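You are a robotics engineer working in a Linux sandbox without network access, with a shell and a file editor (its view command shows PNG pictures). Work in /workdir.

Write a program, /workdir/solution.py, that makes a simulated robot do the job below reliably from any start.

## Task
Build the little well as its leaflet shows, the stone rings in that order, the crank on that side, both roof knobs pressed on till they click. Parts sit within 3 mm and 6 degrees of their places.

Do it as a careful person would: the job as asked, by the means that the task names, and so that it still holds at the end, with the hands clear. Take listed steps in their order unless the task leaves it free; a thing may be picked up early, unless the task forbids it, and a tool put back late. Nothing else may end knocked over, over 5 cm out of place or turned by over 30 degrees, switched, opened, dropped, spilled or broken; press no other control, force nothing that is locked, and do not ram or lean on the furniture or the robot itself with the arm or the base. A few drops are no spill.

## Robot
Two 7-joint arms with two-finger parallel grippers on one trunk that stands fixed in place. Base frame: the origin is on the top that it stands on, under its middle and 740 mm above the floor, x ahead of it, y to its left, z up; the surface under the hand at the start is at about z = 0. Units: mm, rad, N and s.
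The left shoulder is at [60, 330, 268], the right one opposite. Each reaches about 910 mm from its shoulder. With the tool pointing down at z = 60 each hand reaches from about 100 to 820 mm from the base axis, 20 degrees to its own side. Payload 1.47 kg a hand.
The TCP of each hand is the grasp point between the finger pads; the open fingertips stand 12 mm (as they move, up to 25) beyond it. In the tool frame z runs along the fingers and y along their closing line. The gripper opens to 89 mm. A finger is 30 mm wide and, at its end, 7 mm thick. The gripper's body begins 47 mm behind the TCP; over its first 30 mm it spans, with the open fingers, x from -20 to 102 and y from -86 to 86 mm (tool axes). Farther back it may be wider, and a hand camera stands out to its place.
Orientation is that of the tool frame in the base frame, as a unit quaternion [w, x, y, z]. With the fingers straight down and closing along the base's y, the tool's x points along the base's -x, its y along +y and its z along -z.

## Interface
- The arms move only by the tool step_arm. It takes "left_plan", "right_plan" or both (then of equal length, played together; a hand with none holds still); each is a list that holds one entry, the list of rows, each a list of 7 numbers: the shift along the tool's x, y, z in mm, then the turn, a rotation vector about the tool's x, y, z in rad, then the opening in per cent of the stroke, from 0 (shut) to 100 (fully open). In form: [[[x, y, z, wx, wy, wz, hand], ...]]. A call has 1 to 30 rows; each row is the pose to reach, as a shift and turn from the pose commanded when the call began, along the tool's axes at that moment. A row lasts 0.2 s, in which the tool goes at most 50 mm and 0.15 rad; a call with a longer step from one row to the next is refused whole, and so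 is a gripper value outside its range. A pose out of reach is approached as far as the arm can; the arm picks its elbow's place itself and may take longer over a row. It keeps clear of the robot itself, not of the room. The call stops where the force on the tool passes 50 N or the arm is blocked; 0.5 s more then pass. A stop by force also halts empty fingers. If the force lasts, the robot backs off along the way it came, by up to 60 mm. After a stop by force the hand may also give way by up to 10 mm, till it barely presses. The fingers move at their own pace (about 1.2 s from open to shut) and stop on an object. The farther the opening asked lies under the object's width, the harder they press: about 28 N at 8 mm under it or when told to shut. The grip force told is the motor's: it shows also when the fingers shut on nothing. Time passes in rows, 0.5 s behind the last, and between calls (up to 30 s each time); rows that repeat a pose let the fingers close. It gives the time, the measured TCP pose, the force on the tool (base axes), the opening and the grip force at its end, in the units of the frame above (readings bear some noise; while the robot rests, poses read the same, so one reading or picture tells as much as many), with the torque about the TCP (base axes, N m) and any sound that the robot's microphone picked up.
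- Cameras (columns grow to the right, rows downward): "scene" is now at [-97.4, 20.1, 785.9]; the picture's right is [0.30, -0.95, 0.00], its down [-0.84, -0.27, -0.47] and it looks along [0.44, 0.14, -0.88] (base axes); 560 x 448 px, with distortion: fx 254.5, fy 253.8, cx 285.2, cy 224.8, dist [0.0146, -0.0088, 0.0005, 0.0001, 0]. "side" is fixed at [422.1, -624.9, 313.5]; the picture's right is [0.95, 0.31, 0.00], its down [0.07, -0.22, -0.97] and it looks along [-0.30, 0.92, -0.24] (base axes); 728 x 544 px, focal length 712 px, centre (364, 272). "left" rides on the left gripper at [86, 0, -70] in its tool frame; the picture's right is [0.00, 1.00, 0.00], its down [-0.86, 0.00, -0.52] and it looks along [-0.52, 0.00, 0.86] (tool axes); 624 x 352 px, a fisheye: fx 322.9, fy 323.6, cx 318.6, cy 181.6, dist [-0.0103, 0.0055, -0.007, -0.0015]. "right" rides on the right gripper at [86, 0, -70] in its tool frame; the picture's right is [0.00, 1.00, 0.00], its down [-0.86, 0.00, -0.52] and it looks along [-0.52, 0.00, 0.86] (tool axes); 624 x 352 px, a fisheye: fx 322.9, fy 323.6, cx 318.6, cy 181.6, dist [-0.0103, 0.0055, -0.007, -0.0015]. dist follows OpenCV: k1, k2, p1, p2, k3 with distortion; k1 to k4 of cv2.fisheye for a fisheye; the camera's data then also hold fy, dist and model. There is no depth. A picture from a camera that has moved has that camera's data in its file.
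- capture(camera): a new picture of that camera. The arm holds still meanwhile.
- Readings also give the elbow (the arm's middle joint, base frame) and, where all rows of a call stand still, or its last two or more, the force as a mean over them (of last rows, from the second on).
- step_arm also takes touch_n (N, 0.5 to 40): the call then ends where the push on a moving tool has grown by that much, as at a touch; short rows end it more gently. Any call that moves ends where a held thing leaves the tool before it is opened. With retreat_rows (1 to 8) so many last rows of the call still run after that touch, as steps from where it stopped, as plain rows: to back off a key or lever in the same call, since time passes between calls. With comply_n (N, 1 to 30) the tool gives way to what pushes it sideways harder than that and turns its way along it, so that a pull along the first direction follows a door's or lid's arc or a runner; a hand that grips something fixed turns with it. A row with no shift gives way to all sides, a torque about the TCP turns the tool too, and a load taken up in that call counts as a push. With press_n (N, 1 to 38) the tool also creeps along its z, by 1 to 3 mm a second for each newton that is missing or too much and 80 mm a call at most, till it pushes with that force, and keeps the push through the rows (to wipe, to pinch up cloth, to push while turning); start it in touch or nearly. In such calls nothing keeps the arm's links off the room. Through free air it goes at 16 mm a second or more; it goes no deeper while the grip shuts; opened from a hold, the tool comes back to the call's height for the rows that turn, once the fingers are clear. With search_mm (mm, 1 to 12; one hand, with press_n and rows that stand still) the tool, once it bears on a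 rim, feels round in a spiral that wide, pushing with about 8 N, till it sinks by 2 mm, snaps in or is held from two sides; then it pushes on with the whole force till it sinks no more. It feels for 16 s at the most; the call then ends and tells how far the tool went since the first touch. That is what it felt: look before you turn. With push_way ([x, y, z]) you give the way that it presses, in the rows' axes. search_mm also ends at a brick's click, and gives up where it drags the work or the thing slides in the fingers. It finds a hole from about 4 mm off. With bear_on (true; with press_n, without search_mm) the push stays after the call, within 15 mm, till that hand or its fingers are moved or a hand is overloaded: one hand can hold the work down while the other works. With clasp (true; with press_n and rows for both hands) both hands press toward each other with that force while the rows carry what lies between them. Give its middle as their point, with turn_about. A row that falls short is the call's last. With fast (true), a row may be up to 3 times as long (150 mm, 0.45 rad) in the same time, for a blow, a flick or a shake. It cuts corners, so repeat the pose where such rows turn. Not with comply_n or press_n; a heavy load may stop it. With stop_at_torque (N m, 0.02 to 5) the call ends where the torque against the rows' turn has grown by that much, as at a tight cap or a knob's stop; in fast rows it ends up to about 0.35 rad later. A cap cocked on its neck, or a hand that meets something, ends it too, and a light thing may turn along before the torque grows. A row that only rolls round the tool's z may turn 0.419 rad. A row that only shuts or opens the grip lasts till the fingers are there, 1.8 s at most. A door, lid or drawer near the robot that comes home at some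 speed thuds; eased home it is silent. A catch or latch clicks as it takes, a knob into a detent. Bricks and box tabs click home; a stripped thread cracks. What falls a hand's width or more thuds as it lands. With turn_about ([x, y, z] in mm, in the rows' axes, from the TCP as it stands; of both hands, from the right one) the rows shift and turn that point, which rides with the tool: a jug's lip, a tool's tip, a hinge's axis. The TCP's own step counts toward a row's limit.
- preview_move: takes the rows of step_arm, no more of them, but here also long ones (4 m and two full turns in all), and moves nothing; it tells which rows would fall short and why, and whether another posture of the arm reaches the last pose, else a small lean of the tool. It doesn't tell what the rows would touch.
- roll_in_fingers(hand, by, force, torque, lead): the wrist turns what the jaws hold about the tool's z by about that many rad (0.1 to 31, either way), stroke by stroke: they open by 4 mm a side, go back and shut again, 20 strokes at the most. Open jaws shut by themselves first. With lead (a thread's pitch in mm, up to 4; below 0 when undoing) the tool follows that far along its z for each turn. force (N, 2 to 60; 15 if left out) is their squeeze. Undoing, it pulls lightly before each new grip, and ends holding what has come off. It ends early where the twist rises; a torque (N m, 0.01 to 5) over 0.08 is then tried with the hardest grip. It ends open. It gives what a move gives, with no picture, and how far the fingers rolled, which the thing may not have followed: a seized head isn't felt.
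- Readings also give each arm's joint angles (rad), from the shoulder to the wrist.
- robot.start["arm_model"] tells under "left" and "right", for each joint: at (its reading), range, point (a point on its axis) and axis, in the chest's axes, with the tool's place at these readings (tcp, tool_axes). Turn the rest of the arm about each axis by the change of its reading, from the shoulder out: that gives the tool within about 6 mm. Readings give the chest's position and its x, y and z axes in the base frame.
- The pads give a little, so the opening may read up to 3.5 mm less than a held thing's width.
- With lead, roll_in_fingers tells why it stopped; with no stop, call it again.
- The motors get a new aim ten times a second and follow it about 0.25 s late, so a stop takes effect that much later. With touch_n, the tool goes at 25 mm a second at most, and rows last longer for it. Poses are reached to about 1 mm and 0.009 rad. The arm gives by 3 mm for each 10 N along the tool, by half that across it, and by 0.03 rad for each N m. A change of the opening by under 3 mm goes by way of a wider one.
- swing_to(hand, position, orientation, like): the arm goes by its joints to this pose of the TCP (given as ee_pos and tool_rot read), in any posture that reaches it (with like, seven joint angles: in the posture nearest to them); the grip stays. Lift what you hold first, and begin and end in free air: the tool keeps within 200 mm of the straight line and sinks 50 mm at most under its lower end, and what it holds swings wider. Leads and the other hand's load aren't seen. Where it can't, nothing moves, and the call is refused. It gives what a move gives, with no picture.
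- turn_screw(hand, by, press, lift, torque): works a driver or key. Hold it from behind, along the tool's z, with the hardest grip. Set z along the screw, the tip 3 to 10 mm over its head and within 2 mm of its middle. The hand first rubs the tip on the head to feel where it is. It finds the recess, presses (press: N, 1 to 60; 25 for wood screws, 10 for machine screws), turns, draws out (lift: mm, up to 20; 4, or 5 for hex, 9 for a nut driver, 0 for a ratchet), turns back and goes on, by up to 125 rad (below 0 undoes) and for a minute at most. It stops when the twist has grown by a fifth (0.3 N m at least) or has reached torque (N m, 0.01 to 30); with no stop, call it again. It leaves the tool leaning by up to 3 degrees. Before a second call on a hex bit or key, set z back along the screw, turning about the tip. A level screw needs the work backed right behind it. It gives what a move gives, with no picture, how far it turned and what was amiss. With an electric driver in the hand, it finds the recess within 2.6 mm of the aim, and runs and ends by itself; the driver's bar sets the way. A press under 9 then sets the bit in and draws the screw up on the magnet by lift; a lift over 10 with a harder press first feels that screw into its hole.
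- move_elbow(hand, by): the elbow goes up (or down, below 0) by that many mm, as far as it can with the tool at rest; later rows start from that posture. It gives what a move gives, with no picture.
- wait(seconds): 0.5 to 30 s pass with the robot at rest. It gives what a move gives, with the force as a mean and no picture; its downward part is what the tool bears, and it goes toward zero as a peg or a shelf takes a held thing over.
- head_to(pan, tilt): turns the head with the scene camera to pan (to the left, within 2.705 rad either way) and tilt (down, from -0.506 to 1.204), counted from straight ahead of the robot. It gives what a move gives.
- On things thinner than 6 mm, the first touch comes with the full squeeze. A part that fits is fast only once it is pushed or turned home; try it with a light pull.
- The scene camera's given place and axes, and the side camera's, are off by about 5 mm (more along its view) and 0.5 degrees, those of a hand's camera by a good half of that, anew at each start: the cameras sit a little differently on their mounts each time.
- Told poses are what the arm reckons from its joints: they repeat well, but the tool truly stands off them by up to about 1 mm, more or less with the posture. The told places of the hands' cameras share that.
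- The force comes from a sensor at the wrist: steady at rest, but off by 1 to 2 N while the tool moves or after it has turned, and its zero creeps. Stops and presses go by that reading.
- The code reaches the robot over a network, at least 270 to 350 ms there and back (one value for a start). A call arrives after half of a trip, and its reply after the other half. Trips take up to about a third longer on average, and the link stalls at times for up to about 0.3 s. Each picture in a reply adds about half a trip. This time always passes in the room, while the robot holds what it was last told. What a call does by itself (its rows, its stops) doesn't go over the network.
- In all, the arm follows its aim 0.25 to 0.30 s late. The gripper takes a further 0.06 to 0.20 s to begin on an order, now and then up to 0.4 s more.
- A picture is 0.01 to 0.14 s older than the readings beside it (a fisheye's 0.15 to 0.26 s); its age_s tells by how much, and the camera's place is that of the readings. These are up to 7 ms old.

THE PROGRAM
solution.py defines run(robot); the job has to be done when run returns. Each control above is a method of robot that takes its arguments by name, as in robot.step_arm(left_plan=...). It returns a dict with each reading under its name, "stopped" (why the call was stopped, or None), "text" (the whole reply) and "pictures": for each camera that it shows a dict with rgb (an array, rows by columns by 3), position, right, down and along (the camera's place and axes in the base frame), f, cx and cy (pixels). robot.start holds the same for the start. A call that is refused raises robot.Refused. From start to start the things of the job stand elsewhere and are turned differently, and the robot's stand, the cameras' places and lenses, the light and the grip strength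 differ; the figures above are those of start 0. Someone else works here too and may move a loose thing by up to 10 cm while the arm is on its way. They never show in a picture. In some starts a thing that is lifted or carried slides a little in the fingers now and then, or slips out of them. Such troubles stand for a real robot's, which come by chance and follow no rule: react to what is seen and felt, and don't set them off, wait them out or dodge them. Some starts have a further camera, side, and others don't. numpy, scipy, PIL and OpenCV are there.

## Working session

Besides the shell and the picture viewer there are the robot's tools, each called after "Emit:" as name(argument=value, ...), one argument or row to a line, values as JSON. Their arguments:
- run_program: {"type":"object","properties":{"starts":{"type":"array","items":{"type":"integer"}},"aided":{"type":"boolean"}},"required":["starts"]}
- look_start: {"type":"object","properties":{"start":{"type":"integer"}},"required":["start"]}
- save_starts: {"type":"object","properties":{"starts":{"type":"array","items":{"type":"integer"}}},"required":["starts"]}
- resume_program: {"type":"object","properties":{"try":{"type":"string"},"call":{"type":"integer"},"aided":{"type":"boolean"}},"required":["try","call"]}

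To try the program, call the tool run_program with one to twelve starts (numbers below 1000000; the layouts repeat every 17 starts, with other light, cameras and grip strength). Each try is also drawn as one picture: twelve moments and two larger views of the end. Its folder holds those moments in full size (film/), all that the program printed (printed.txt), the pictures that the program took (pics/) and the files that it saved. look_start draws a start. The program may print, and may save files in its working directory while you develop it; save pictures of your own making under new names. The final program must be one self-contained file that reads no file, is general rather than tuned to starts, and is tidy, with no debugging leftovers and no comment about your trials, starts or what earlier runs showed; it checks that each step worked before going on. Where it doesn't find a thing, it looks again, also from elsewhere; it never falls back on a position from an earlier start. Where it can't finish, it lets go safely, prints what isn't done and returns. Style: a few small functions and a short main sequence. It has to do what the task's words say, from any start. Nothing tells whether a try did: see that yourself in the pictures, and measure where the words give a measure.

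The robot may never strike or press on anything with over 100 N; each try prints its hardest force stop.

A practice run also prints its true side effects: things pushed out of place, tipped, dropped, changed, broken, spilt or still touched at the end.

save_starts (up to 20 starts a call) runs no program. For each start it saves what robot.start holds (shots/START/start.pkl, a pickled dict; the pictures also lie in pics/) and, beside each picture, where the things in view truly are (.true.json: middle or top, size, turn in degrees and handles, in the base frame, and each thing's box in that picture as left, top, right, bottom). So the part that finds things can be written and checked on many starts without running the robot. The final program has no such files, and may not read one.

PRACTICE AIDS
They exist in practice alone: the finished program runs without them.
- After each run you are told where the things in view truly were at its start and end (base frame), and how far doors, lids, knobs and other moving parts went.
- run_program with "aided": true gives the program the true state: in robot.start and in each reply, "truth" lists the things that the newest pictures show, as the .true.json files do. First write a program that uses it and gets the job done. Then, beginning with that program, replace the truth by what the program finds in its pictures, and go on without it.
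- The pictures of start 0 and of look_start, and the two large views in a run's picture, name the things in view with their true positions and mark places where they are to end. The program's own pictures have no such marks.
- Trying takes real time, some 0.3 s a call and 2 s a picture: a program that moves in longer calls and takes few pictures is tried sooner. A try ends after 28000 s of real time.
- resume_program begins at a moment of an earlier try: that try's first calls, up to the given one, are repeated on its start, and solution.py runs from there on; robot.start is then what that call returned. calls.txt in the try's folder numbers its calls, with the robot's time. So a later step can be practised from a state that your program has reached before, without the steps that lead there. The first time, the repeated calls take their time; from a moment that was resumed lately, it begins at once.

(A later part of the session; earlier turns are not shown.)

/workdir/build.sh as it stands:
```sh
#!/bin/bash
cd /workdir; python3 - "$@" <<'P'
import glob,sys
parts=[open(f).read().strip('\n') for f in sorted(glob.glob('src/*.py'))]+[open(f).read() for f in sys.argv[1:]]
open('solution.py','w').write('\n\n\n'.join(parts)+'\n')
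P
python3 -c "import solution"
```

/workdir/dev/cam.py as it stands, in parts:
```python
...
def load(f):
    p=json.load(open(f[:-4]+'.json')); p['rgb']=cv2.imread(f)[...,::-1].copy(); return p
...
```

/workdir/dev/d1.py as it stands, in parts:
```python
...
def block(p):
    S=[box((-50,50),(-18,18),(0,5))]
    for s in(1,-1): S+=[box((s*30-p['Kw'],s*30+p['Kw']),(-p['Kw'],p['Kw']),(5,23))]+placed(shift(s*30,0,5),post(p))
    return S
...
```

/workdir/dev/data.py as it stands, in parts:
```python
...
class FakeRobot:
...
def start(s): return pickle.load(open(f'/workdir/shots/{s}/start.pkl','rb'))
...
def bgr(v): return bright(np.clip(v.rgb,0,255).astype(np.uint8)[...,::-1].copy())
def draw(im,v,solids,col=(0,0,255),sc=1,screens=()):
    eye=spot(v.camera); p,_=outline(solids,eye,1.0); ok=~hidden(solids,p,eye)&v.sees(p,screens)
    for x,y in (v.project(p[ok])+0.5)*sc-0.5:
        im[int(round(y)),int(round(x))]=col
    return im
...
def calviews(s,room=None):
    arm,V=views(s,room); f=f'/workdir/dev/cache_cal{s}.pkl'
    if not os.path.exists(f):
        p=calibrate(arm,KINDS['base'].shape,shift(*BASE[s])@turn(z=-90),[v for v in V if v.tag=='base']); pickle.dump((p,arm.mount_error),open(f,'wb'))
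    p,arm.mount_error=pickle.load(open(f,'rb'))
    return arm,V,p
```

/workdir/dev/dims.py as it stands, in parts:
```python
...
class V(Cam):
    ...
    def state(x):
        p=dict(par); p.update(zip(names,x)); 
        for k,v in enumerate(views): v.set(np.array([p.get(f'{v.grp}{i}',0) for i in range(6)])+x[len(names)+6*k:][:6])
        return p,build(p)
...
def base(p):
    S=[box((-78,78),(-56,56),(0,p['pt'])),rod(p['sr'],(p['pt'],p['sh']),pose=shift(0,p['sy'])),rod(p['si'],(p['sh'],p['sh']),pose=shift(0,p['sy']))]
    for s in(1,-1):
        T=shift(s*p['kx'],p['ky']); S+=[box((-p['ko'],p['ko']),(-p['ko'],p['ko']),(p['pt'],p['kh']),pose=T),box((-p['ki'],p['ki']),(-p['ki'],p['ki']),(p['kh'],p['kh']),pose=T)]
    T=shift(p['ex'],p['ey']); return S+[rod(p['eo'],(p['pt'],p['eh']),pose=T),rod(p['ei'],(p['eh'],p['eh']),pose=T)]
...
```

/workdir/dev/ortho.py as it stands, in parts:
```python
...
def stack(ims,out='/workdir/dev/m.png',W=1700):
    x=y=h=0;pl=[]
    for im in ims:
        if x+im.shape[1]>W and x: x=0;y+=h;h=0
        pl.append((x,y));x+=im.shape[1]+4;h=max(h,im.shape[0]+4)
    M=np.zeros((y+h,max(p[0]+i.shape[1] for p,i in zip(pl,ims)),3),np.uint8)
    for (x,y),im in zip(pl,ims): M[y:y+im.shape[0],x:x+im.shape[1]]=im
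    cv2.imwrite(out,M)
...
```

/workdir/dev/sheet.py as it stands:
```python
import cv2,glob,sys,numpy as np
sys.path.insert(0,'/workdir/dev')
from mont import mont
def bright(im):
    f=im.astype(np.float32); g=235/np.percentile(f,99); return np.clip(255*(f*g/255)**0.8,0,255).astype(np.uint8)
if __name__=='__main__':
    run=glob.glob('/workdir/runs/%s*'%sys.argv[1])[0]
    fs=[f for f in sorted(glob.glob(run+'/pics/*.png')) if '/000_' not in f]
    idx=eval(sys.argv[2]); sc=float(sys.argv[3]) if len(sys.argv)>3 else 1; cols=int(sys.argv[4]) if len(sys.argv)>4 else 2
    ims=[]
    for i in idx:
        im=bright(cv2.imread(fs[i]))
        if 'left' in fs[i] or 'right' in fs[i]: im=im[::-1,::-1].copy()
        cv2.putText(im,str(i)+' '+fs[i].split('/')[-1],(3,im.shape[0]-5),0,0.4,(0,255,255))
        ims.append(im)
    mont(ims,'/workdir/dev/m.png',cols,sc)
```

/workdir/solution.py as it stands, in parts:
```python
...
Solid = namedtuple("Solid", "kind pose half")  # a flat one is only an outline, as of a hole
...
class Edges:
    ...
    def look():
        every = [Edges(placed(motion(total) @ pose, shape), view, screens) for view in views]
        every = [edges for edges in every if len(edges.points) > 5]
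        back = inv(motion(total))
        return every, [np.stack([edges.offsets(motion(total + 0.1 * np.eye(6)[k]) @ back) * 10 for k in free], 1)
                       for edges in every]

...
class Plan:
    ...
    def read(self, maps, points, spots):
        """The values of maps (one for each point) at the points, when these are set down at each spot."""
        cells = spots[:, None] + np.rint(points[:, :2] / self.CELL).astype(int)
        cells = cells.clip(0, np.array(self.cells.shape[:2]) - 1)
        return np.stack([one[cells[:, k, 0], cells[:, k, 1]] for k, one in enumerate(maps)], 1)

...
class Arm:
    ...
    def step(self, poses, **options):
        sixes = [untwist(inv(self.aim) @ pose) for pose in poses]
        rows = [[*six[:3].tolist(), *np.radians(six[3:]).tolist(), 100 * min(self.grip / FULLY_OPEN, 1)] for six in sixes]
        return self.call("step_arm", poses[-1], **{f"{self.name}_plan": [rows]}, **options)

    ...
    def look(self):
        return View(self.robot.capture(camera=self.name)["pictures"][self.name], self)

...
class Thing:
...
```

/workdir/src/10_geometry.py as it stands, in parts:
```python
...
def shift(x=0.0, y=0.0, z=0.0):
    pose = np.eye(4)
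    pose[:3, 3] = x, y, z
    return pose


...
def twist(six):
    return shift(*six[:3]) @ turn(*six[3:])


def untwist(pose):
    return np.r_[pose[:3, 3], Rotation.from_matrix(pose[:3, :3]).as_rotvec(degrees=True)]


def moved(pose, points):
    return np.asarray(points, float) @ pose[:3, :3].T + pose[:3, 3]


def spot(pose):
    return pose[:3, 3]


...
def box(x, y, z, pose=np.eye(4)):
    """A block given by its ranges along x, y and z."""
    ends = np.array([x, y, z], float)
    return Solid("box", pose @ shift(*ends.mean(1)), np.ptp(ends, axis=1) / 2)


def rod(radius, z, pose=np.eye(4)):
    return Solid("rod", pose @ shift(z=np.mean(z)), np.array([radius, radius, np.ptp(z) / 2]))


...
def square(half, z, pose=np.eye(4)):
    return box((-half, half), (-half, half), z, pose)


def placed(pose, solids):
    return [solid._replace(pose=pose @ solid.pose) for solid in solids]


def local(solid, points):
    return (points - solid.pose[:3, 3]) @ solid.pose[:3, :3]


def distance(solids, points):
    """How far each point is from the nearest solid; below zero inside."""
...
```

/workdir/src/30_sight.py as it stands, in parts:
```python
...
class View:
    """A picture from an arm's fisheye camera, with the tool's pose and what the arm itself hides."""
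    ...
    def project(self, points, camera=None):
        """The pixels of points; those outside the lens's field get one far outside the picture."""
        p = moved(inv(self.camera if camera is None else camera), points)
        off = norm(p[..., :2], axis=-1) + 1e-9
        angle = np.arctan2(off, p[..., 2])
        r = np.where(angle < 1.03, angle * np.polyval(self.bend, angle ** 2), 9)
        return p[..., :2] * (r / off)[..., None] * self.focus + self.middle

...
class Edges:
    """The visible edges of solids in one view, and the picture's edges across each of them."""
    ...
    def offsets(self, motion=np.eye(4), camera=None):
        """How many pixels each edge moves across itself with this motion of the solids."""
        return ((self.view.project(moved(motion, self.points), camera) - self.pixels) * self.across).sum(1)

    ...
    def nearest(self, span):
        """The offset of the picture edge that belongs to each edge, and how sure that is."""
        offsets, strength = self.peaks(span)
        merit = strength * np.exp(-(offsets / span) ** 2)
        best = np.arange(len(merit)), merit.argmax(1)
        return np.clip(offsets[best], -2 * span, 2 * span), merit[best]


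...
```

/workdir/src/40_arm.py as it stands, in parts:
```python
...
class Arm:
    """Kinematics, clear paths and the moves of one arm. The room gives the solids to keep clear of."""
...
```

View /workdir/dev/m.png

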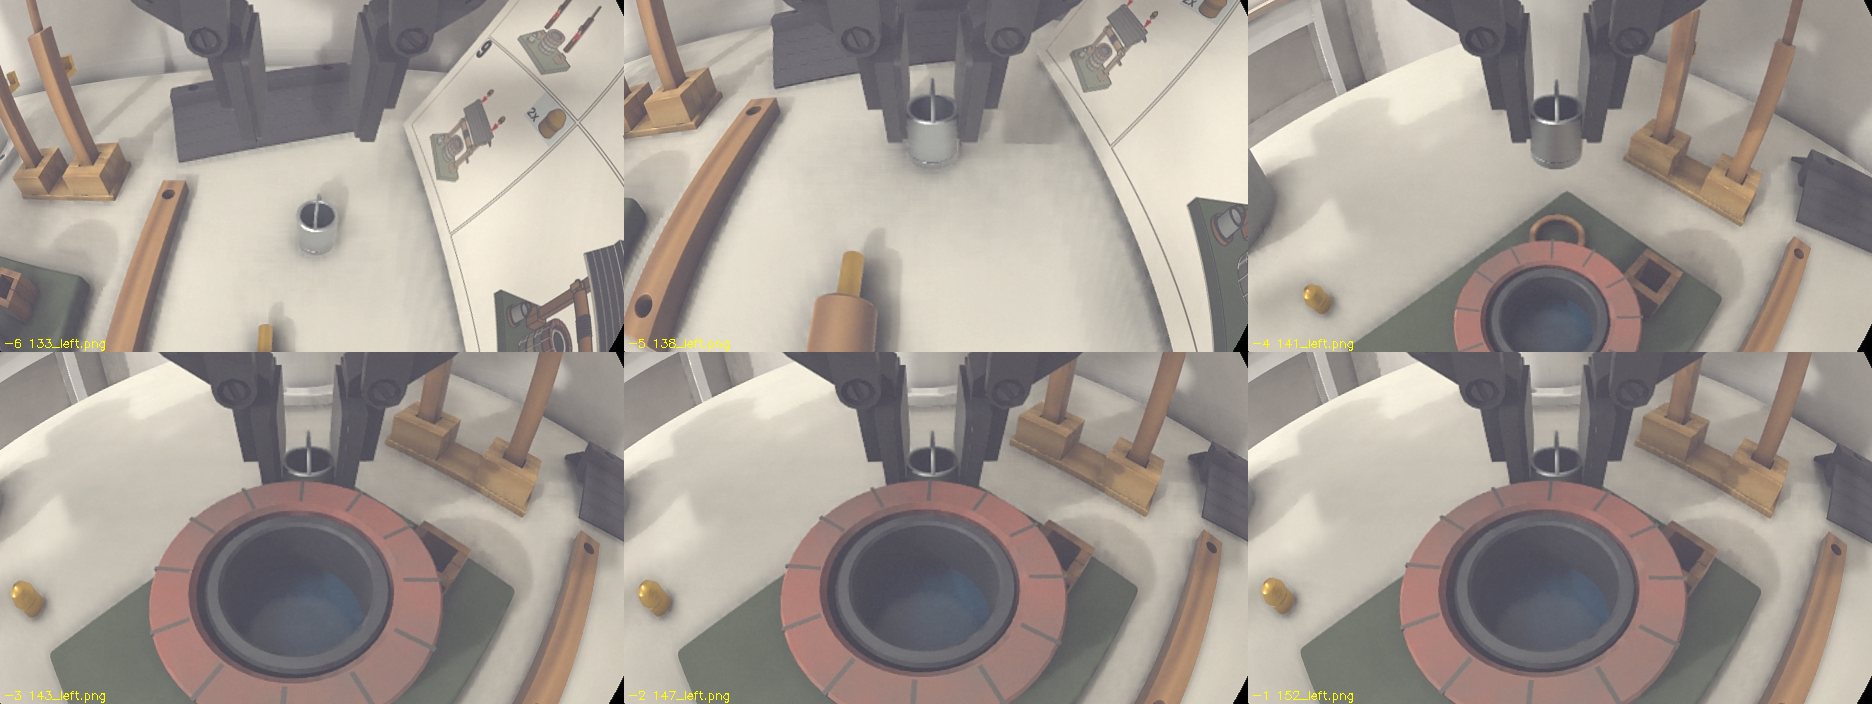

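```bash
cd /workdir && cat dev/plan.py | head -40; ls shots/9 shots/9/pics; python3 -c "
import json,glob
for f in sorted(glob.glob('shots/9/pics/*.true.json'))[:4]:
    d=json.load(open(f))
    print(f)
    for t in (d if isinstance(d,list) else d.get('things',d)): print('  ',t)
" | cut -c1-260 | head -60; cat dev/dims.py
```

```text
import json,glob,numpy as np,cv2
def truth(s):
    seen={}
    for f in glob.glob(f'/workdir/shots/{s}/pics/*.true.json'):
        for t in json.load(open(f))['things']:
            seen[(t['name'],tuple(t['centre']))]=t
    return list(seen.values())
if __name__=='__main__':
  ims=[]
  for s in range(17):
    im=np.full((400,420,3),255,np.uint8)
    P=lambda x,y:(int((560-y)*0.5),int((720-x)*0.5))
    for t in truth(s):
        a=np.radians(t['yaw']);c=np.array(t['centre'][:2]);u=np.array([np.cos(a),np.sin(a)]);v=np.array([-u[1],u[0]])
        col={'grey':(120,120,120),'red ':(0,0,255),'crea':(0,200,200),'roof':(0,140,255),'toy ':(255,0,0),'wind':(0,150,0)}.get(t['name'][:4],(0,0,0))
        if 'ring' in t['name'] and 'gas' not in t['name'] or 'knob' in t['name'] or 'burner' in t['name']:
            cv2.circle(im,P(*c),int(t['size'][0]/4),col,1)
        else:
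            pts=[P(*(c+u*i*t['size'][0]/2+v*j*t['size'][1]/2)) for i,j in((1,1),(1,-1),(-1,-1),(-1,1))]
            cv2.polylines(im,[np.array(pts)],True,col,1); cv2.line(im,P(*c),P(*(c+u*30)),col,1)
    cv2.circle(im,P(60,330),32,(255,0,255),1);cv2.circle(im,P(0,0),20,(255,0,255),1)
    cv2.putText(im,str(s),(5,20),0,0.7,(0,0,0)); cv2.rectangle(im,(0,0),(419,399),(0,0,0))
    ims.append(im)
  from mont import mont
  mont(ims,'m.png',5)
BASE={0: (236, 150), 1: (286, 600), 2: (286, 200), 3: (236, 150), 4: (286, 200), 5: (286, 200), 6: (236, 150), 7: (236, 150), 8: (286, 200), 9: (236, 150), 10: (286, 200), 11: (286, 200), 12: (286, 200), 13: (286, 200), 14: (286, 250), 15: (286, 200), 16: (236, 150)}
shots/9:
pics
start.pkl

shots/9/pics:
000_left.json
000_left.png
000_left.true.json
000_right.json
000_right.png
000_right.true.json
000_scene.json
000_scene.png
000_scene.true.json
000_side.json
000_side.png
000_side.true.json
shots/9/pics/000_left.true.json
   {'name': 'grey stone ring', 'centre': [386.0, -2.0, 6.0], 'size': [52.0, 52.0, 12.0], 'yaw': 102.0, 'tilt': 0, 'foot_top_z': [0.0, 12.0], 'box': [40, 66, 78, 115]}
   {'name': 'cream stone ring', 'centre': [121.0, 8.0, 6.0], 'size': [52.0, 52.0, 12.0], 'yaw': -17.0, 'tilt': 0, 'foot_top_z': [0.0, 12.0], 'box': [17, -122, 91, -46]}
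   {'name': 'grey stone ring', 'centre': [298.0, 19.0, 6.0], 'size': [52.0, 52.0, 12.0], 'yaw': -71.0, 'tilt': 0, 'foot_top_z': [0.0, 12.0], 'box': [35, -3, 83, 56]}
   {'name': 'red stone ring', 'centre': [216.0, -83.0, 6.0], 'size': [56.0, 56.0, 12.0], 'yaw': 117.0, 'tilt': 0, 'foot_top_z': [0.0, 12.0], 'box': [-11, -43, 41, 29]}
   {'name': 'well post', 'centre': [200.0, 313.0, 84.0], 'size': [12.0, 24.0, 157.0], 'yaw': -178.0, 'tilt': 0, 'foot_top_z': [5.0, 162.0], 'box': [199, -174, 287, -90]}
   {'name': 'well post', 'centre': [260.0, 315.0, 84.0], 'size': [12.0, 24.0, 157.0], 'yaw': -178.0, 'tilt': 0, 'foot_top_z': [5.0, 162.0], 'box': [218, -99, 284, -41]}
   {'name': 'windlass', 'centre': [396.0, 144.0, 6.0], 'size': [142.0, 16.0, 28.0], 'yaw': -90.0, 'tilt': 75, 'foot_top_z': [-5.0, 18.0], 'box': [99, 67, 193, 101]}
   {'name': 'tie beam', 'centre': [325.0, 239.0, 5.0], 'size': [128.0, 16.0, 10.0], 'yaw': 89.0, 'tilt': 0, 'foot_top_z': [0.0, 10.0], 'box': [150, 1, 268, 31]}
   {'name': 'well roof', 'centre': [375.0, 387.0, 18.0], 'size': [140.0, 83.0, 37.0], 'yaw': -164.0, 'tilt': 0, 'foot_top_z': [0.0, 37.0], 'box': [287, -18, 396, 124]}
   {'name': 'toy pail', 'centre': [413.0, 267.0, 17.0], 'size': [24.0, 20.0, 33.0], 'yaw': 82.0, 'tilt': 0, 'foot_top_z': [0.0, 33.0], 'box': [224, 80, 247, 103]}
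   {'name': 'roof knob', 'centre': [138.0, 66.0, 9.0], 'size': [15.0, 15.0, 18.0], 'yaw': 52.0, 'tilt': 0, 'foot_top_z': [0.0, 18.0], 'box': [66, -106, 95, -79]}
   {'name': 'roof knob', 'centre': [154.0, -142.0, 9.0], 'size': [15.0, 15.0, 18.0], 'yaw': -77.0, 'tilt': 0, 'foot_top_z': [0.0, 18.0]}
   {'name': 'well leaflet', 'centre': [575.0, 156.0, 133.0], 'size': [420.0, 193.0, 265.0], 'yaw': -91.0, 'tilt': 0, 'foot_top_z': [0.0, 265.0], 'box': [-18, 139, 330, 423]}
   {'name': 'post block', 'centre': [231.0, 308.0, 12.0], 'size': [36.0, 100.0, 23.0], 'yaw': 92.0, 'tilt': 0, 'foot_top_z': [0.0, 23.0], 'box': [232, -122, 295, -27]}
   {'name': 'burner cap', 'centre': [406.0, -235.0, 7.0], 'size': [58.0, 58.0, 14.0], 'yaw': 90.0, 'tilt': 0, 'foot_top_z': [0.0, 14.0], 'box': [-24, 102, -2, 140]}
   {'name': 'well base', 'centre': [236.0, 150.0, 30.0], 'size': [156.0, 112.0, 60.0], 'yaw': -90.0, 'tilt': 0, 'foot_top_z': [0.0, 60.0], 'box': [45, -112, 220, 28]}
shots/9/pics/000_right.true.json
   {'name': 'grey stone ring', 'centre': [386.0, -2.0, 6.0], 'size': [52.0, 52.0, 12.0], 'yaw': 102.0, 'tilt': 0, 'foot_top_z': [0.0, 12.0], 'box': [317, 51, 363, 96]}
   {'name': 'cream stone ring', 'centre': [121.0, 8.0, 6.0], 'size': [52.0, 52.0, 12.0], 'yaw': -17.0, 'tilt': 0, 'foot_top_z': [0.0, 12.0], 'box': [325, -154, 379, -113]}
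   {'name': 'grey stone ring', 'centre': [298.0, 19.0, 6.0], 'size': [52.0, 52.0, 12.0], 'yaw': -71.0, 'tilt': 0, 'foot_top_z': [0.0, 12.0], 'box': [335, -22, 385, 26]}
   {'name': 'red stone ring', 'centre': [216.0, -83.0, 6.0], 'size': [56.0, 56.0, 12.0], 'yaw': 117.0, 'tilt': 0, 'foot_top_z': [0.0, 12.0], 'box': [238, -91, 296, -38]}
   {'name': 'well post', 'centre': [200.0, 313.0, 84.0], 'size': [12.0, 24.0, 157.0], 'yaw': -178.0, 'tilt': 0, 'foot_top_z': [5.0, 162.0], 'box': [546, -75, 651, 21]}
   {'name': 'well post', 'centre': [260.0, 315.0, 84.0], 'size': [12.0, 24.0, 157.0], 'yaw': -178.0, 'tilt': 0, 'foot_top_z': [5.0, 162.0], 'box': [557, -15, 651, 54]}
   {'name': 'windlass', 'centre': [396.0, 144.0, 6.0], 'size': [142.0, 16.0, 28.0], 'yaw': -90.0, 'tilt': 75, 'foot_top_z': [-5.0, 18.0], 'box': [397, 73, 502, 103]}
   {'name': 'tie beam', 'centre': [325.0, 239.0, 5.0], 'size': [128.0, 16.0, 10.0], 'yaw': 89.0, 'tilt': 0, 'foot_top_z': [0.0, 10.0], 'box': [475, 28, 558, 59]}
   {'name': 'well roof', 'centre': [375.0, 387.0, 18.0], 'size': [140.0, 83.0, 37.0], 'yaw': -164.0, 'tilt': 0, 'foot_top_z': [0.0, 37.0], 'box': [547, 31, 613, 144]}
   {'name': 'toy pail', 'centre': [413.0, 267.0, 17.0], 'size': [24.0, 20.0, 33.0], 'yaw': 82.0, 'tilt': 0, 'foot_top_z': [0.0, 33.0], 'box': [517, 99, 537, 119]}
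   {'name': 'roof knob', 'centre': [138.0, 66.0, 9.0], 'size': [15.0, 15.0, 18.0], 'yaw': 52.0, 'tilt': 0, 'foot_top_z': [0.0, 18.0], 'box': [392, -126, 410, -111]}
   {'name': 'roof knob', 'centre': [154.0, -142.0, 9.0], 'size': [15.0, 15.0, 18.0], 'yaw': -77.0, 'tilt': 0, 'foot_top_z': [0.0, 18.0], 'box': [208, -113, 228, -97]}
   {'name': 'well leaflet', 'centre': [575.0, 156.0, 133.0], 'size': [420.0, 193.0, 265.0], 'yaw': -91.0, 'tilt': 0, 'foot_top_z': [0.0, 265.0], 'box': [286, 140, 622, 395]}
   {'name': 'post block', 'centre': [231.0, 308.0, 12.0], 'size': [36.0, 100.0, 23.0], 'yaw': 92.0, 'tilt': 0, 'foot_top_z': [0.0, 23.0], 'box': [524, -60, 604, 40]}
   {'name': 'burner cap', 'centre': [406.0, -235.0, 7.0], 'size': [58.0, 58.0, 14.0], 'yaw': 90.0, 'tilt': 0, 'foot_top_z': [0.0, 14.0], 'box': [138, 73, 181, 121]}
   {'name': 'well base', 'centre': [236.0, 150.0, 30.0], 'size': [156.0, 112.0, 60.0], 'yaw': -90.0, 'tilt': 0, 'foot_top_z': [0.0, 60.0], 'box': [390, -92, 550, 28]}
shots/9/pics/000_scene.true.json
   {'name': 'grey stone ring', 'centre': [386.0, -2.0, 6.0], 'size': [52.0, 52.0, 12.0], 'yaw': 102.0, 'tilt': 0, 'foot_top_z': [0.0, 12.0], 'box': [358, 243, 384, 267]}
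   {'name': 'cream stone ring', 'centre': [121.0, 8.0, 6.0], 'size': [52.0, 52.0, 12.0], 'yaw': -17.0, 'tilt': 0, 'foot_top_z': [0.0, 12.0], 'box': [272, 322, 299, 350]}
   {'name': 'grey stone ring', 'centre': [298.0, 19.0, 6.0], 'size': [52.0, 52.0, 12.0], 'yaw': -71.0, 'tilt': 0, 'foot_top_z': [0.0, 12.0], 'box': [325, 263, 351, 288]}
   {'name': 'red stone ring', 'centre': [216.0, -83.0, 6.0], 'size': [56.0, 56.0, 12.0], 'yaw': 117.0, 'tilt': 0, 'foot_top_z': [0.0, 12.0], 'box': [336, 317, 367, 346]}
   {'name': 'well post', 'centre': [200.0, 313.0, 84.0], 'size': [12.0, 24.0, 157.0], 'yaw': -178.0, 'tilt': 0, 'foot_top_z': [5.0, 162.0], 'box': [200, 183, 214, 227]}
   {'name': 'well post', 'centre': [260.0, 315.0, 84.0], 'size': [12.0, 24.0, 157.0], 'yaw': -178.0, 'tilt': 0, 'foot_top_z': [5.0, 162.0], 'box': [219, 166, 232, 210]}
   {'name': 'windlass', 'centre': [396.0, 144.0, 6.0], 'size': [142.0, 16.0, 28.0], 'yaw': -90.0, 'tilt': 75, 'foot_top_z': [-5.0, 18.0], 'box': [297, 199, 351, 232]}
   {'name': 'tie beam', 'centre': [325.0, 239.0, 5.0], 'size': [128.0, 16.0, 10.0], 'yaw': 89.0, 'tilt': 0, 'foot_top_z': [0.0, 10.0], 'box': [249, 194, 294, 230]}
   {'name': 'well roof', 'centre': [375.0, 387.0, 18.0], 'size': [140.0, 83.0, 37.0], 'yaw': -164.0, 'tilt': 0, 'foot_top_z': [0.0, 37.0], 'box': [212, 138, 270, 193]}
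   {'name': 'toy pail', 'centre': [413.0, 267.0, 17.0], 'size': [24.0, 20.0, 33.0], 'yaw': 82.0, 'tilt': 0, 'foot_top_z': [0.0, 33.0], 'box': [284, 175, 293, 188]}
   {'name': 'roof knob', 'centre': [138.0, 66.0, 9.0], 'size': [15.0, 15.0, 18.0], 'yaw': 52.0, 'tilt': 0, 'foot_top_z': [0.0, 18.0], 'box': [267, 308, 274, 316]}
   {'name': 'roof knob', 'centre': [154.0, -142.0, 9.0], 'size': [15.0, 15.0, 18.0], 'yaw': -77.0, 'tilt': 0, 'foot_top_z': [0.0, 18.0], 'box': [351, 368, 359, 377]}
   {'name': 'well leaflet', 'centre': [575.0, 156.0, 133.0], 'size': [420.0, 193.0, 265.0], 'yaw': -91.0, 'tilt': 0, 'foot_top_z': [0.0, 265.0], 'box': [277, 30, 466, 244]}
   {'name': 'post block', 'centre': [231.0, 308.0, 12.0], 'size': [36.0, 100.0, 23.0], 'yaw': 92.0, 'tilt': 0, 'foot_top_z': [0.0, 23.0], 'box': [199, 202, 241, 239]}
   {'name': 'burner cap', 'centre': [406.0, -235.0, 7.0], 'size': [58.0, 58.0, 14.0], 'yaw': 90.0, 'tilt': 0, 'foot_top_z': [0.0, 14.0]}
   {'name': 'well base', 'centre': [236.0, 150.0, 30.0], 'size': [156.0, 112.0, 60.0], 'yaw': -90.0, 'tilt': 0, 'foot_top_z': [0.0, 60.0], 'box': [230, 222, 317, 297]}
shots/9/pics/000_side.true.json
   {'name': 'grey stone ring', 'centre': [386.0, -2.0, 6.0], 'size': [52.0, 52.0, 12.0], 'yaw': 102.0, 'tilt': 0, 'foot_top_z': [0.0, 12.0], 'box': [422, 365, 469, 398]}
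   {'name': 'cream stone ring', 'centre': [121.0, 8.0, 6.0], 'size': [52.0, 52.0, 12.0], 'yaw': -17.0, 'tilt': 0, 'foot_top_z': [0.0, 12.0], 'box': [183, 392, 235, 429]}
   {'name': 'grey stone ring', 'centre': [298.0, 19.0, 6.0], 'size': [52.0, 52.0, 12.0], 'yaw': -71.0, 'tilt': 0, 'foot_top_z': [0.0, 12.0], 'box': [343, 367, 391, 400]}
   {'name': 'red stone ring', 'centre': [216.0, -83.0, 6.0], 'size': [56.0, 56.0, 12.0], 'yaw': 117.0, 'tilt': 0, 'foot_top_z': [0.0, 12.0], 'box': [284, 422, 344, 467]}
   {'name': 'well post', 'centre': [200.0, 313.0, 84.0], 'size': [12.0, 24.0, 157.0], 'yaw': -178.0, 'tilt': 0, 'foot_top_z': [5.0, 162.0], 'box': [245, 200, 258, 292]}
   {'name': 'well post', 'centre': [260.0, 315.0, 84.0], 'size': [12.0, 24.0, 157.0], 'yaw': -178.0, 'tilt': 0, 'foot_top_z': [5.0, 162.0], 'box': [286, 197, 297, 288]}
   {'name': 'windlass', 'centre': [396.0, 144.0, 6.0], 'size': [142.0, 16.0, 28.0], 'yaw': -90.0, 'tilt': 75, 'foot_top_z': [-5.0, 18.0], 'box': [390, 307, 440, 354]}
   {'name': 'tie beam', 'centre': [325.0, 239.0, 5.0], 'size': [128.0, 16.0, 10.0], 'yaw': 89.0, 'tilt': 0, 'foot_top_z': [0.0, 10.0], 'box': [331, 290, 360, 331]}
"""bundle adjustment with free dimensions (dev only)"""
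import sys; sys.path.insert(0,'/workdir')
from solution import *
from cam import Cam,pics
from sheet import bright
from ortho import stack
X=turn(y=90)
def fingers(w):
    tip=12+np.sqrt(55**2-(w/2-8.9)**2)-42.04
    return [box((-17,17),sorted((s*(w/2-1),s*(w/2+16))),(-70,tip+2)) for s in(1,-1)]+[box((-17,17),sorted((s*(w/2),s*(w/2+45))),(-80,tip-42)) for s in(1,-1)]
MOUNT=np.eye(4); MOUNT[:3,:3]=np.array([[0,1,0],[-0.856,0,-0.517],[-0.517,0,0.856]]).T; MOUNT[:3,3]=86,0,-70
class V(Cam):
    def __init__(s,p,w=88.8):
        Cam.__init__(s,p); s.T0=np.eye(4); s.T0[:3,:3]=s.R; s.T0[:3,3]=s.c; s.w=w
        s.img=np.log(cv2.GaussianBlur(s.rgb.astype(np.float32),(0,0),0.7)+20)
    def set(s,d):
        s.T=s.T0@twist(d); s.R=s.T[:3,:3]; s.c=s.T[:3,3]
def adjust(views,build,par,free,rounds=(5,4,3,2,2,1.5),viewsig=(0.3,0.03),show=None,step=1.5):
    """par: dict name->value ; free: dict name->sigma ; build(par)-> list of lists of solids(world); views[i].grp= calibration group"""
    names=list(free); x0=np.array([par[n] for n in names],float); sig=np.array([free[n] for n in names],float)
    nv=len(views); x=np.r_[x0,np.zeros(6*nv)]; prior=x.copy(); sig=np.r_[sig,np.tile([viewsig[0]]*3+[viewsig[1]]*3,nv)]
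    def state(x):
        p=dict(par); p.update(zip(names,x)); 
        for k,v in enumerate(views): v.set(np.array([p.get(f'{v.grp}{i}',0) for i in range(6)])+x[len(names)+6*k:][:6])
        return p,build(p)
    def resample(runs,counts):
        return np.concatenate([np.stack([np.interp(np.linspace(0,1,n),np.linspace(0,1,len(r)),r[:,j]) for j in range(3)],-1) if len(r)!=n else r for r,n in zip(runs,counts)])
    for R in rounds:
        p,S=state(x); data=[]
        for v in views:
            P,Tn=outline(S,v.c,step); uv=v.proj(P)
            ok=(uv[:,0]>8)&(uv[:,0]<590)&(uv[:,1]>6)&(uv[:,1]<345)&(norm(P-v.c,axis=1)<getattr(v,'far',330))&((P-v.c)@v.R[:,2]>20)
            ok&=~hidden(S+placed(v.T@inv(MOUNT),fingers(v.w)),P,v.c)&(P[:,2]>0.7)
            t=unit(v.proj(P+0.2*Tn)-uv); n=t@[[0,1],[-1,0]]
            o=np.arange(-R-1,R+1.01,0.25); q=(uv[:,None]+o[None,:,None]*n[:,None])
            prof=sum(cv2.remap(v.img,*(q+k*t[:,None]).astype(np.float32).transpose(2,0,1),cv2.INTER_CUBIC) for k in(-1,0,1))/3
            g=norm(prof[:,4:]-prof[:,:-4],axis=-1); o=o[2:-2]
            pk=(g[:,1:-1]>=g[:,2:])&(g[:,1:-1]>g[:,:-2]); sc=pk*np.sqrt(g[:,1:-1])*np.exp(-(o[1:-1]/R)**2); j=sc.argmax(1)+1; i=np.arange(len(j))
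            a,b,c=g[i,j-1],g[i,j],g[i,j+1]; off=o[j]+0.25*0.5*(a-c)/np.minimum(a-2*b+c,-1e-6)
            good=ok&(sc.max(1)>0)&(b>0.03)
            data.append((good,(uv+off[:,None]*n)[good],n[good],np.minimum(b[good]/0.12,1),ok,len(P)))
        def res(x):
            p,S=state(x); out=[]
            for v,(good,tg,n,w,_,N) in zip(views,data):
                P,_=outline(S,v.c,step)
                if len(P)!=N: return None
                out.append(((v.proj(P[good])-tg)*n).sum(1))
            return np.concatenate(out)
        r=res(x); J=np.zeros((len(r),len(x))); edges=np.cumsum([0]+[d[0].sum() for d in data])
        for k in range(len(names)):
            for e in(0.01,-0.01):
                y=x.copy();y[k]+=e; r2=res(y)
                if r2 is not None: J[:,k]=(r2-r)/e; break
        for k in range(6):
            y=x.copy(); y[len(names)+k::6]+=0.01; d=(res(y)-r)/0.01
            for i in range(nv): J[edges[i]:edges[i+1],len(names)+6*i+k]=d[edges[i]:edges[i+1]]
        w0=np.concatenate([d[3] for d in data]); dx=np.zeros(len(x))
        for it in range(8):
            w=w0/(1+((r+J@dx)/(0.25*R))**2)/4
            H=J.T@(J*w[:,None])+np.diag(1/sig**2); dx=np.linalg.solve(H,-J.T@(w*r)-(x-prior)/sig**2)
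        x=x+dx
    p,S=state(x); sd=np.sqrt(np.diag(inv(H)))
    print('median res',np.median(abs(r+J@dx)),len(r)); print('  '.join('%s=%.2f(%.2f)'%(n,p[n],s) for n,s in zip(names,sd)))
    if show:
        ims=[]
        for k,centre,half,sc in show:
            v=views[k]; P,_=outline(S,v.c,0.8); ok=~hidden(S,P,v.c); uv=v.proj(P[ok]); im=cv2.resize(bright(v.rgb[...,::-1].copy()),None,fx=sc,fy=sc,interpolation=cv2.INTER_CUBIC)
            for u in (uv+0.5)*sc-0.5:
                if 0<=u[0]<im.shape[1]-1 and 0<=u[1]<im.shape[0]-1: im[int(round(u[1])),int(round(u[0]))]=(255,0,0)
            u,w=(v.proj(np.array(centre,float))*sc).astype(int); ims.append(im[max(0,w-half[1]*sc):w+half[1]*sc,max(0,u-half[0]*sc):u+half[0]*sc][::-1,::-1])
        stack(ims)
    return p,x[len(names):].reshape(-1,6)
def base(p):
    S=[box((-78,78),(-56,56),(0,p['pt'])),rod(p['sr'],(p['pt'],p['sh']),pose=shift(0,p['sy'])),rod(p['si'],(p['sh'],p['sh']),pose=shift(0,p['sy']))]
    for s in(1,-1):
        T=shift(s*p['kx'],p['ky']); S+=[box((-p['ko'],p['ko']),(-p['ko'],p['ko']),(p['pt'],p['kh']),pose=T),box((-p['ki'],p['ki']),(-p['ki'],p['ki']),(p['kh'],p['kh']),pose=T)]
    T=shift(p['ex'],p['ey']); return S+[rod(p['eo'],(p['pt'],p['eh']),pose=T),rod(p['ei'],(p['eh'],p['eh']),pose=T)]
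def at(p,n): return shift(p[n+'x'],p[n+'y'],p.get(n+'z',0))@turn(z=p.get(n+'a',0))
```

```bash
cd /workdir && cat > dev/rec.py <<'E'
import sys; sys.path.insert(0,'/workdir/dev')
from data import *
def record(run):
    d=glob.glob('/workdir/runs/%s*'%run)[0]; s=int(d.split('start')[-1])%17
    arm=Arm(FakeRobot(start(s)),'left',None); out=[]
    for tag,name,(pic,rd,me),extra in pickle.load(open(d+'/record.pkl','rb')):
        a=Arm.__new__(Arm); a.__dict__.update(arm.__dict__); a.reply=rd; a.mount_error=me
        v=View(pic,a); v.tag,v.name,v.extra,v.pic=tag,name,extra,pic; out.append(v)
    return out
def zoom(v,centre,half=(80,60),sc=4,solids=(),screens=(),cols=((0,0,255),(0,255,0),(255,0,0))):
    im=bright(v.pic['rgb'][...,::-1].copy()) if hasattr(v,'pic') else bgr(v)
    im=cv2.resize(im,None,fx=sc,fy=sc,interpolation=cv2.INTER_CUBIC)
    for S_,c in zip(solids,cols): draw(im,v,S_,c,sc,screens)
    u,w=(v.project(np.array(centre,float))*sc).astype(int); hx,hy=half[0]*sc,half[1]*sc
    im=cv2.copyMakeBorder(im,hy*3,hy*3,hx*3,hx*3,cv2.BORDER_CONSTANT)
    return im[w+2*hy:w+4*hy,u+2*hx:u+4*hx][::-1,::-1].copy()
def tile(ims,cols=3,f='/workdir/dev/m.png'):
    h=max(i.shape[0] for i in ims); w=max(i.shape[1] for i in ims); rows=(len(ims)+cols-1)//cols
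    out=np.zeros((rows*h,cols*w,3),np.uint8)
    for k,i in enumerate(ims): out[k//cols*h:k//cols*h+i.shape[0],k%cols*w:k%cols*w+i.shape[1]]=i
    cv2.imwrite(f,out)
E
cat > dev/u1.py <<'E'
from rec import *
R=record('012')
for i,v in enumerate(R): print(i,v.tag,v.name,spot(v.tool).round(0))
B=R[1].extra[1]
tile([zoom(R[2],moved(B,(0,8,30)),(110,90),3),zoom(R[3],moved(B,(0,8,20)),(110,90),3),zoom(R[7],moved(B,(0,8,20)),(110,90),3),zoom(R[17],spot(R[17].tool),(55,45),6),zoom(R[18],spot(R[18].tool),(55,45),6),zoom(R[3],moved(B,(-44.7,-32.3,15)),(55,45),6)])
E
cd dev && python3 u1.py
```

```text
0 gripped grey ring [386.  -2.  24.]
1 measure grey ring [243. 151. 102.]
2 measure grey ring [244. 150.  88.]
3 check grey ring [243. 151.  91.]
4 gripped cream ring [120.   8.  26.]
5 measure cream ring [242. 152. 104.]
6 measure cream ring [244. 150.  91.]
7 measure cream ring [245. 149.  92.]
8 check cream ring [244. 150.  87.]
9 gripped grey ring [297.  19.  24.]
10 measure grey ring [243. 151. 103.]
11 measure grey ring [244. 150.  90.]
12 check grey ring [244. 150.  92.]
13 gripped red ring [215. -83.  23.]
14 measure red ring [243. 151. 102.]
15 measure red ring [243. 150.  88.]
16 check red ring [244. 150.  90.]
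17 gripped pail [413. 269.  38.]
18 measure pail [201. 197. 111.]
19 measure pail [202. 196.  61.]
20 measure pail [202. 195.  62.]
21 measure pail [202. 195.  62.]
```

View /workdir/dev/m.png

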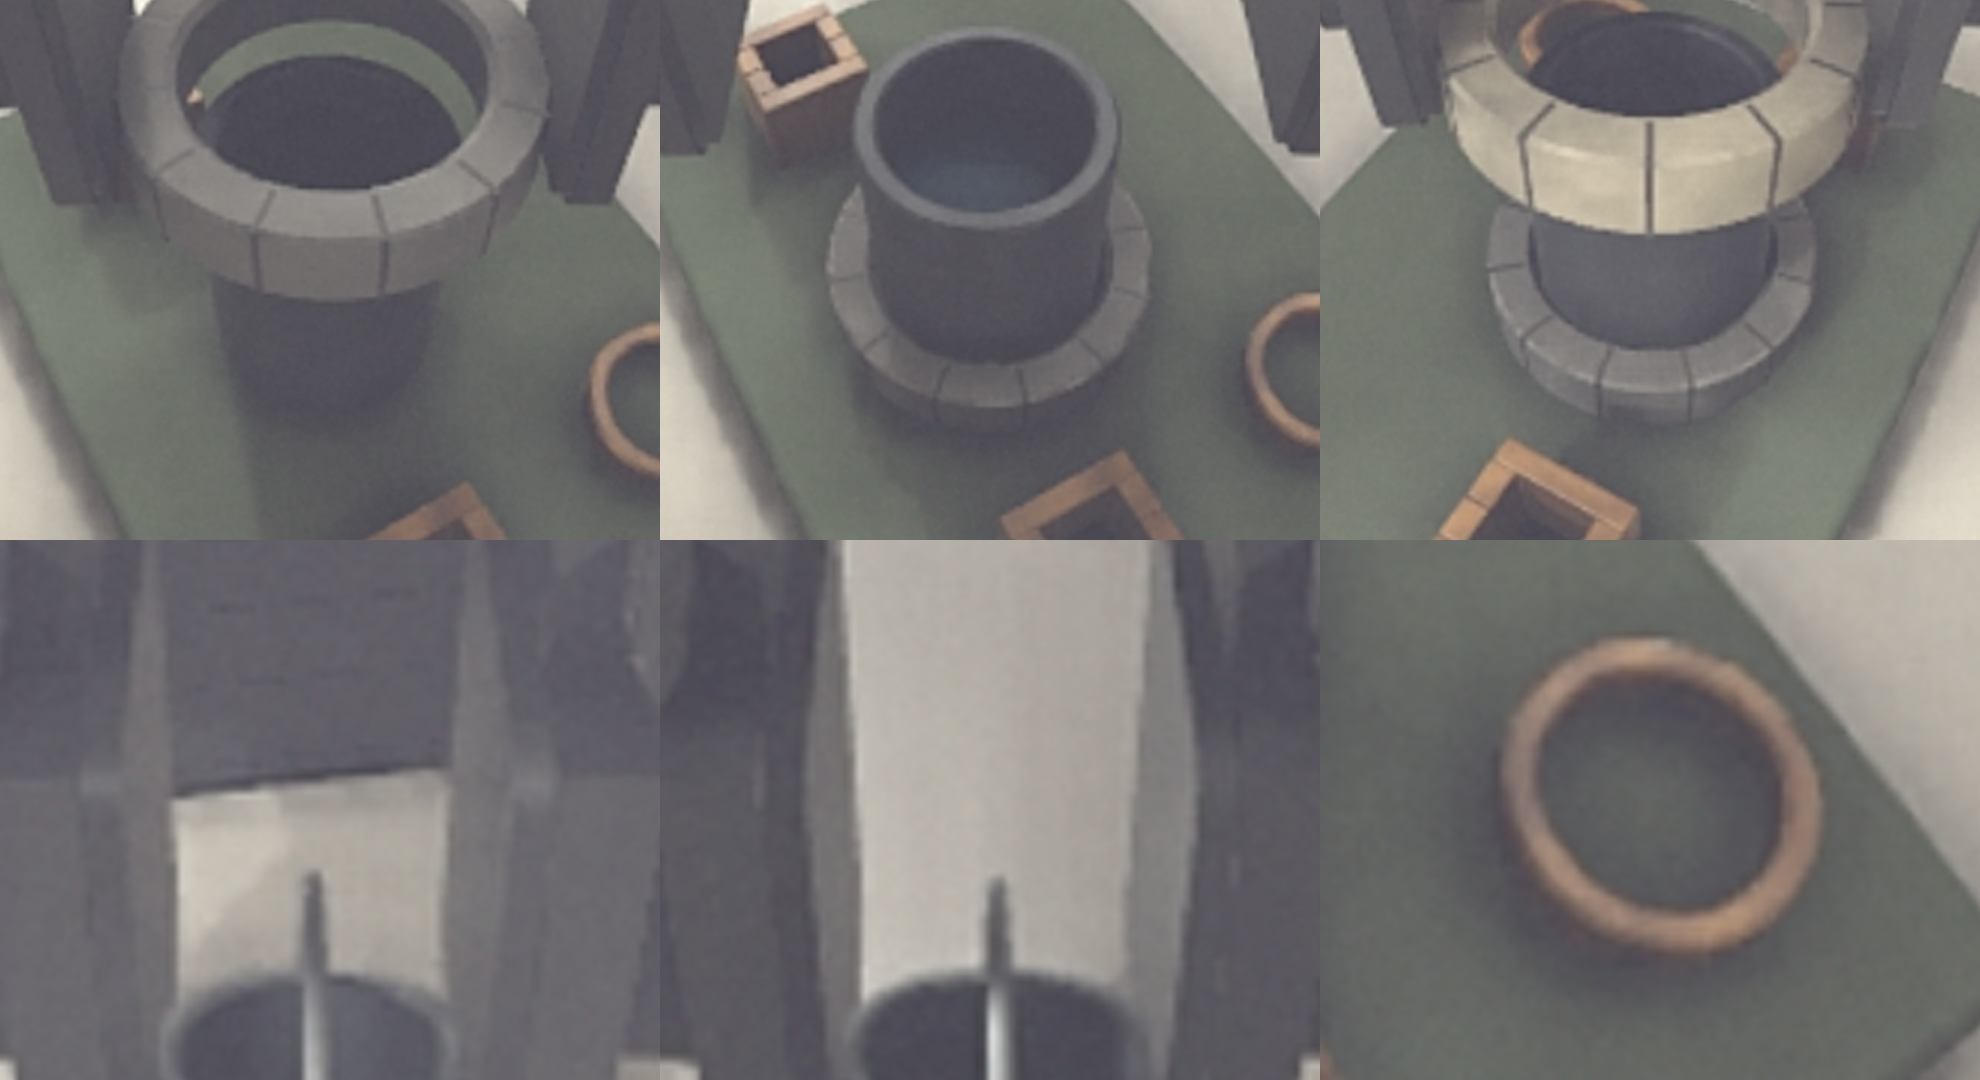

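```bash
cd /workdir
cat > dev/refine.py <<'E'
from rec import *
def refine(par,build,cases,free=None,posefree=(1,1,1,0,0,1),rounds=(3,2,1.5,1.2,1.2),group=None):
    """cases: (view,pose,screens); pose of each case is refit too (sigma posefree)"""
    names=list(free or par); par=dict(par); cases=[list(c) for c in cases]; pf=np.flatnonzero(posefree); P0=[c[1] for c in cases]
    for span in rounds:
        H=np.eye(len(names))*0.5; g=np.zeros(len(names)); tot=[]; ups=[]
        for c,p0 in zip(cases,P0):
            v,P,scr=c; sh=build(par); E=Edges(placed(P,sh),v,scr)
            if len(E.points)<10: ups.append(None); continue
            off,m=E.nearest(span); tot.append(m.mean())
            # which solid does each point belong to, and how does it move
            loc=moved(inv(P),E.points); cols=[]
            own=np.argmin([abs(distance([s],loc))+(0 if s.half[2] else -1e-3*(abs(local(s,loc)[:,2])<1e-6)*(abs(distance([s._replace(half=s.half+[0,0,1])],loc))<0.05)+10*(abs(distance([s._replace(half=s.half+[0,0,1])],loc))>0.05)) for s in sh],0)
            for n in names:
                q=dict(par); q[n]+=0.05; sh2=build(q); new=loc.copy()
                for k,(a,b) in enumerate(zip(sh,sh2)):
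                    i=own==k; new[i]=moved(b.pose,local(a,loc[i])*(b.half+1e-9)/(a.half+1e-9))
                cols.append(((v.project(moved(P,new))-E.pixels)*E.across).sum(1)/0.05)
            A=np.stack(cols,1); B=np.stack([E.offsets(P@twist(0.05*np.eye(6)[k])@inv(P))/0.05 for k in pf],1)
            w=m/3; d0=untwist(inv(p0)@P)[pf]; pr=1/np.array(posefree,float)[pf]**2
            Hb=(B.T*w)@B+np.diag(pr); gb=B.T@(w*off)-pr*d0; C=(A.T*w)@B
            H+=(A.T*w)@A-C@np.linalg.solve(Hb,C.T); g+=A.T@(w*off)-C@np.linalg.solve(Hb,gb); ups.append((Hb,gb,C))
        dx=np.linalg.solve(H,g)
        for n,d in zip(names,dx): par[n]+=d
        for c,u in zip(cases,ups):
            if u: six=np.zeros(6); six[pf]=np.linalg.solve(u[0],u[1]-u[2].T@dx); c[1]=c[1]@twist(six)
    sd=np.sqrt(np.diag(inv(H)))
    print('score %.3f'%np.mean(tot),' '.join('%s=%.2f(%.2f)'%(n,par[n],s) for n,s in zip(names,sd)))
    return par,[c[1] for c in cases]
E
cat > dev/u2.py <<'E'
from refine import *
def build(p):
    SH=shift(p['sx'],p['sy']); SE=shift(p['ex'],p['ey']); SO=[shift(-p['kx'],p['ky']),shift(p['kx'],p['ky'])]
    return [box((-p['px'],p['px']),(-p['py'],p['py']),(0,p['pt'])),rod(p['sr'],(p['f'],p['sh']),SH),rod(p['si'],(p['sh'],p['sh']),SH),
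      rod(p['eo'],(p['f'],p['eh']),SE),rod(p['ei'],(p['eh'],p['eh']),SE),*(square(p['ko'],(p['f'],p['kh']),s) for s in SO),*(square(p['ki'],(p['kh'],p['kh']),s) for s in SO)]
par=dict(px=78,py=56,pt=12.5,f=14,sx=0,sy=8,sr=18.2,si=15.2,sh=60,ex=-44.7,ey=-32.3,eo=14.4,ei=11.3,eh=19.6,kx=52,ky=20,ko=10.4,ki=6.4,kh=32)
cases=[]
for s in range(17):
    arm,V,p=calviews(s); cases+=[(v,p,()) for v in V if v.tag=='base']
refine(par,build,cases,[k for k in par if k not in('sh','ky')],(0.3,0.3,0.3,0.05,0.05,0.2))
refine(par,build,cases,[k for k in par if k not in('sh','ky','kx','f')],(1,1,1,0.2,0.2,0.2))
E
cd dev && time python3 u2.py
```

```text
score 0.615 px=77.91(0.03) py=55.70(0.02) pt=12.42(0.05) f=14.47(0.10) sx=0.16(0.02) sy=8.34(0.02) sr=18.32(0.02) si=15.20(0.02) ex=-44.81(0.03) ey=-32.19(0.03) eo=14.26(0.02) ei=11.29(0.03) eh=19.52(0.06) kx=52.05(0.02) ko=10.31(0.01) ki=6.41(0.02) kh=32.17(0.05)
score 0.619 px=77.81(0.03) py=55.59(0.02) pt=12.73(0.06) sx=0.18(0.03) sy=8.40(0.02) sr=18.29(0.02) si=15.20(0.02) ex=-44.80(0.03) ey=-32.12(0.03) eo=14.23(0.02) ei=11.28(0.03) eh=19.78(0.07) ko=10.29(0.01) ki=6.40(0.02) kh=32.29(0.05)
real	0m15.435s
user	0m14.783s
sys	0m0.775s
```

```bash
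cd /workdir && cat > dev/log.py <<'E'
import pickle, time, base64
np.set_printoptions(precision=2, suppress=True, linewidth=250)
LOG = open('log.txt', 'w') if __name__ != 'solution' else None
RECORD = []
CALLS = [0]
STATE = None
def log(*a):
    print(*[('%.2f' % x if isinstance(x, float) else x) for x in a], file=LOG, flush=True)
_init = View.__init__
def _keep(self, picture, arm):
    _init(self, picture, arm); CALLS[0] += 1; self.raw = (picture, {k: x for k, x in arm.reply.items() if k not in ('pictures', 'truth')}, arm.mount_error)
View.__init__ = _keep
def DEV(tag, arm, *a):
    if tag == 'step':
        room, name, loose, k = a
        log('== STEP', k, name, 'clock', arm.reply['clock'], 'cpu', time.process_time(), 'call', CALLS[0])
        pickle.dump(dict(k=k, calls=CALLS[0], start={x: y for x, y in START[0].items() if x not in ('pictures', 'truth')} | {'pictures': {n: {x: y for x, y in p.items() if x != 'rgb'} for n, p in START[0]['pictures'].items()}},
                         mount=arm.mount_error, aim=arm.aim, grip=arm.grip, wall=room.wall, clutter=room.clutter, idle=[tuple(s) for s in room.idle_arm],
                         poses=[t.pose for t in (room.base, room.leaflet, room.block)], parts=[(t.name, t.pose, t in loose) for t in room.parts]), open(f'state{k}.pkl', 'wb'))
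        return
    if tag == 'gripped':
        a = (a[0], arm.look(), a[0].pose)
    RECORD.append((tag, a[0].name, a[1].raw, a[2:]))
    pickle.dump(RECORD, open('record.pkl', 'wb'))
START = []
_ainit = Arm.__init__
def _anew(self, robot, name, room):
    now = robot.start
    if STATE: robot.start = STATE['start']
    START.append(robot.start)
    _ainit(self, robot, name, room)
    robot.start = self.reply = now
Arm.__init__ = _anew
def RESUME(arm, room):
    if not STATE: return [], 0
    s = STATE; CALLS[0] = s['calls']
    arm.mount_error, arm.aim, arm.grip = s['mount'], s['aim'], s['grip']
    room.wall, room.wall_strength, room.clutter, room.idle_arm = s['wall'], 9, s['clutter'], [Solid(*x) for x in s['idle']]
    room.base.pose, room.leaflet.pose, room.block.pose = s['poses']
    room.parts = [Thing(n, p) for n, p, _ in s['parts']]
    arm.step([arm.aim]) if 'left_ee_pos' not in arm.reply else None
    return [t for t, x in zip(room.parts, s['parts']) if x[2]], s['k']
_call = Arm.call
def _logged(self, control, aim, **arguments):
    CALLS[0] += 1
    stop = _call(self, control, aim, **arguments)
    for line in self.reply['text'].split('\n'):
        if any(w in line for w in ('leant', 'click', 'thud', 'sound', 'heard')): log('  TEXT', line[:200])
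    if stop: log('  STOP', control, stop[:110])
    return stop
Arm.call = _logged
E
cat > resume.sh <<'E'
#!/bin/bash
# ./resume.sh RUN STEP : builds solution.py to go on from that step; prints the call number
cd /workdir; python3 - "$@" <<'P'
import glob,sys,base64,pickle
f=glob.glob('runs/%s*/state%s.pkl'%tuple(sys.argv[1:3]))[0]; b=open(f,'rb').read()
open('dev/state.py','w').write('STATE = pickle.loads(base64.b64decode(%r))\n'%base64.b64encode(b))
c=pickle.loads(b)['calls']; print(f,'call',c, [l for l in open(f.rsplit('/',1)[0]+'/calls.txt') if l.startswith('%d '%c)])
P
./build.sh dev/log.py dev/state.py
E
chmod +x resume.sh; ./build.sh dev/log.py
```

```text
(no output)
```

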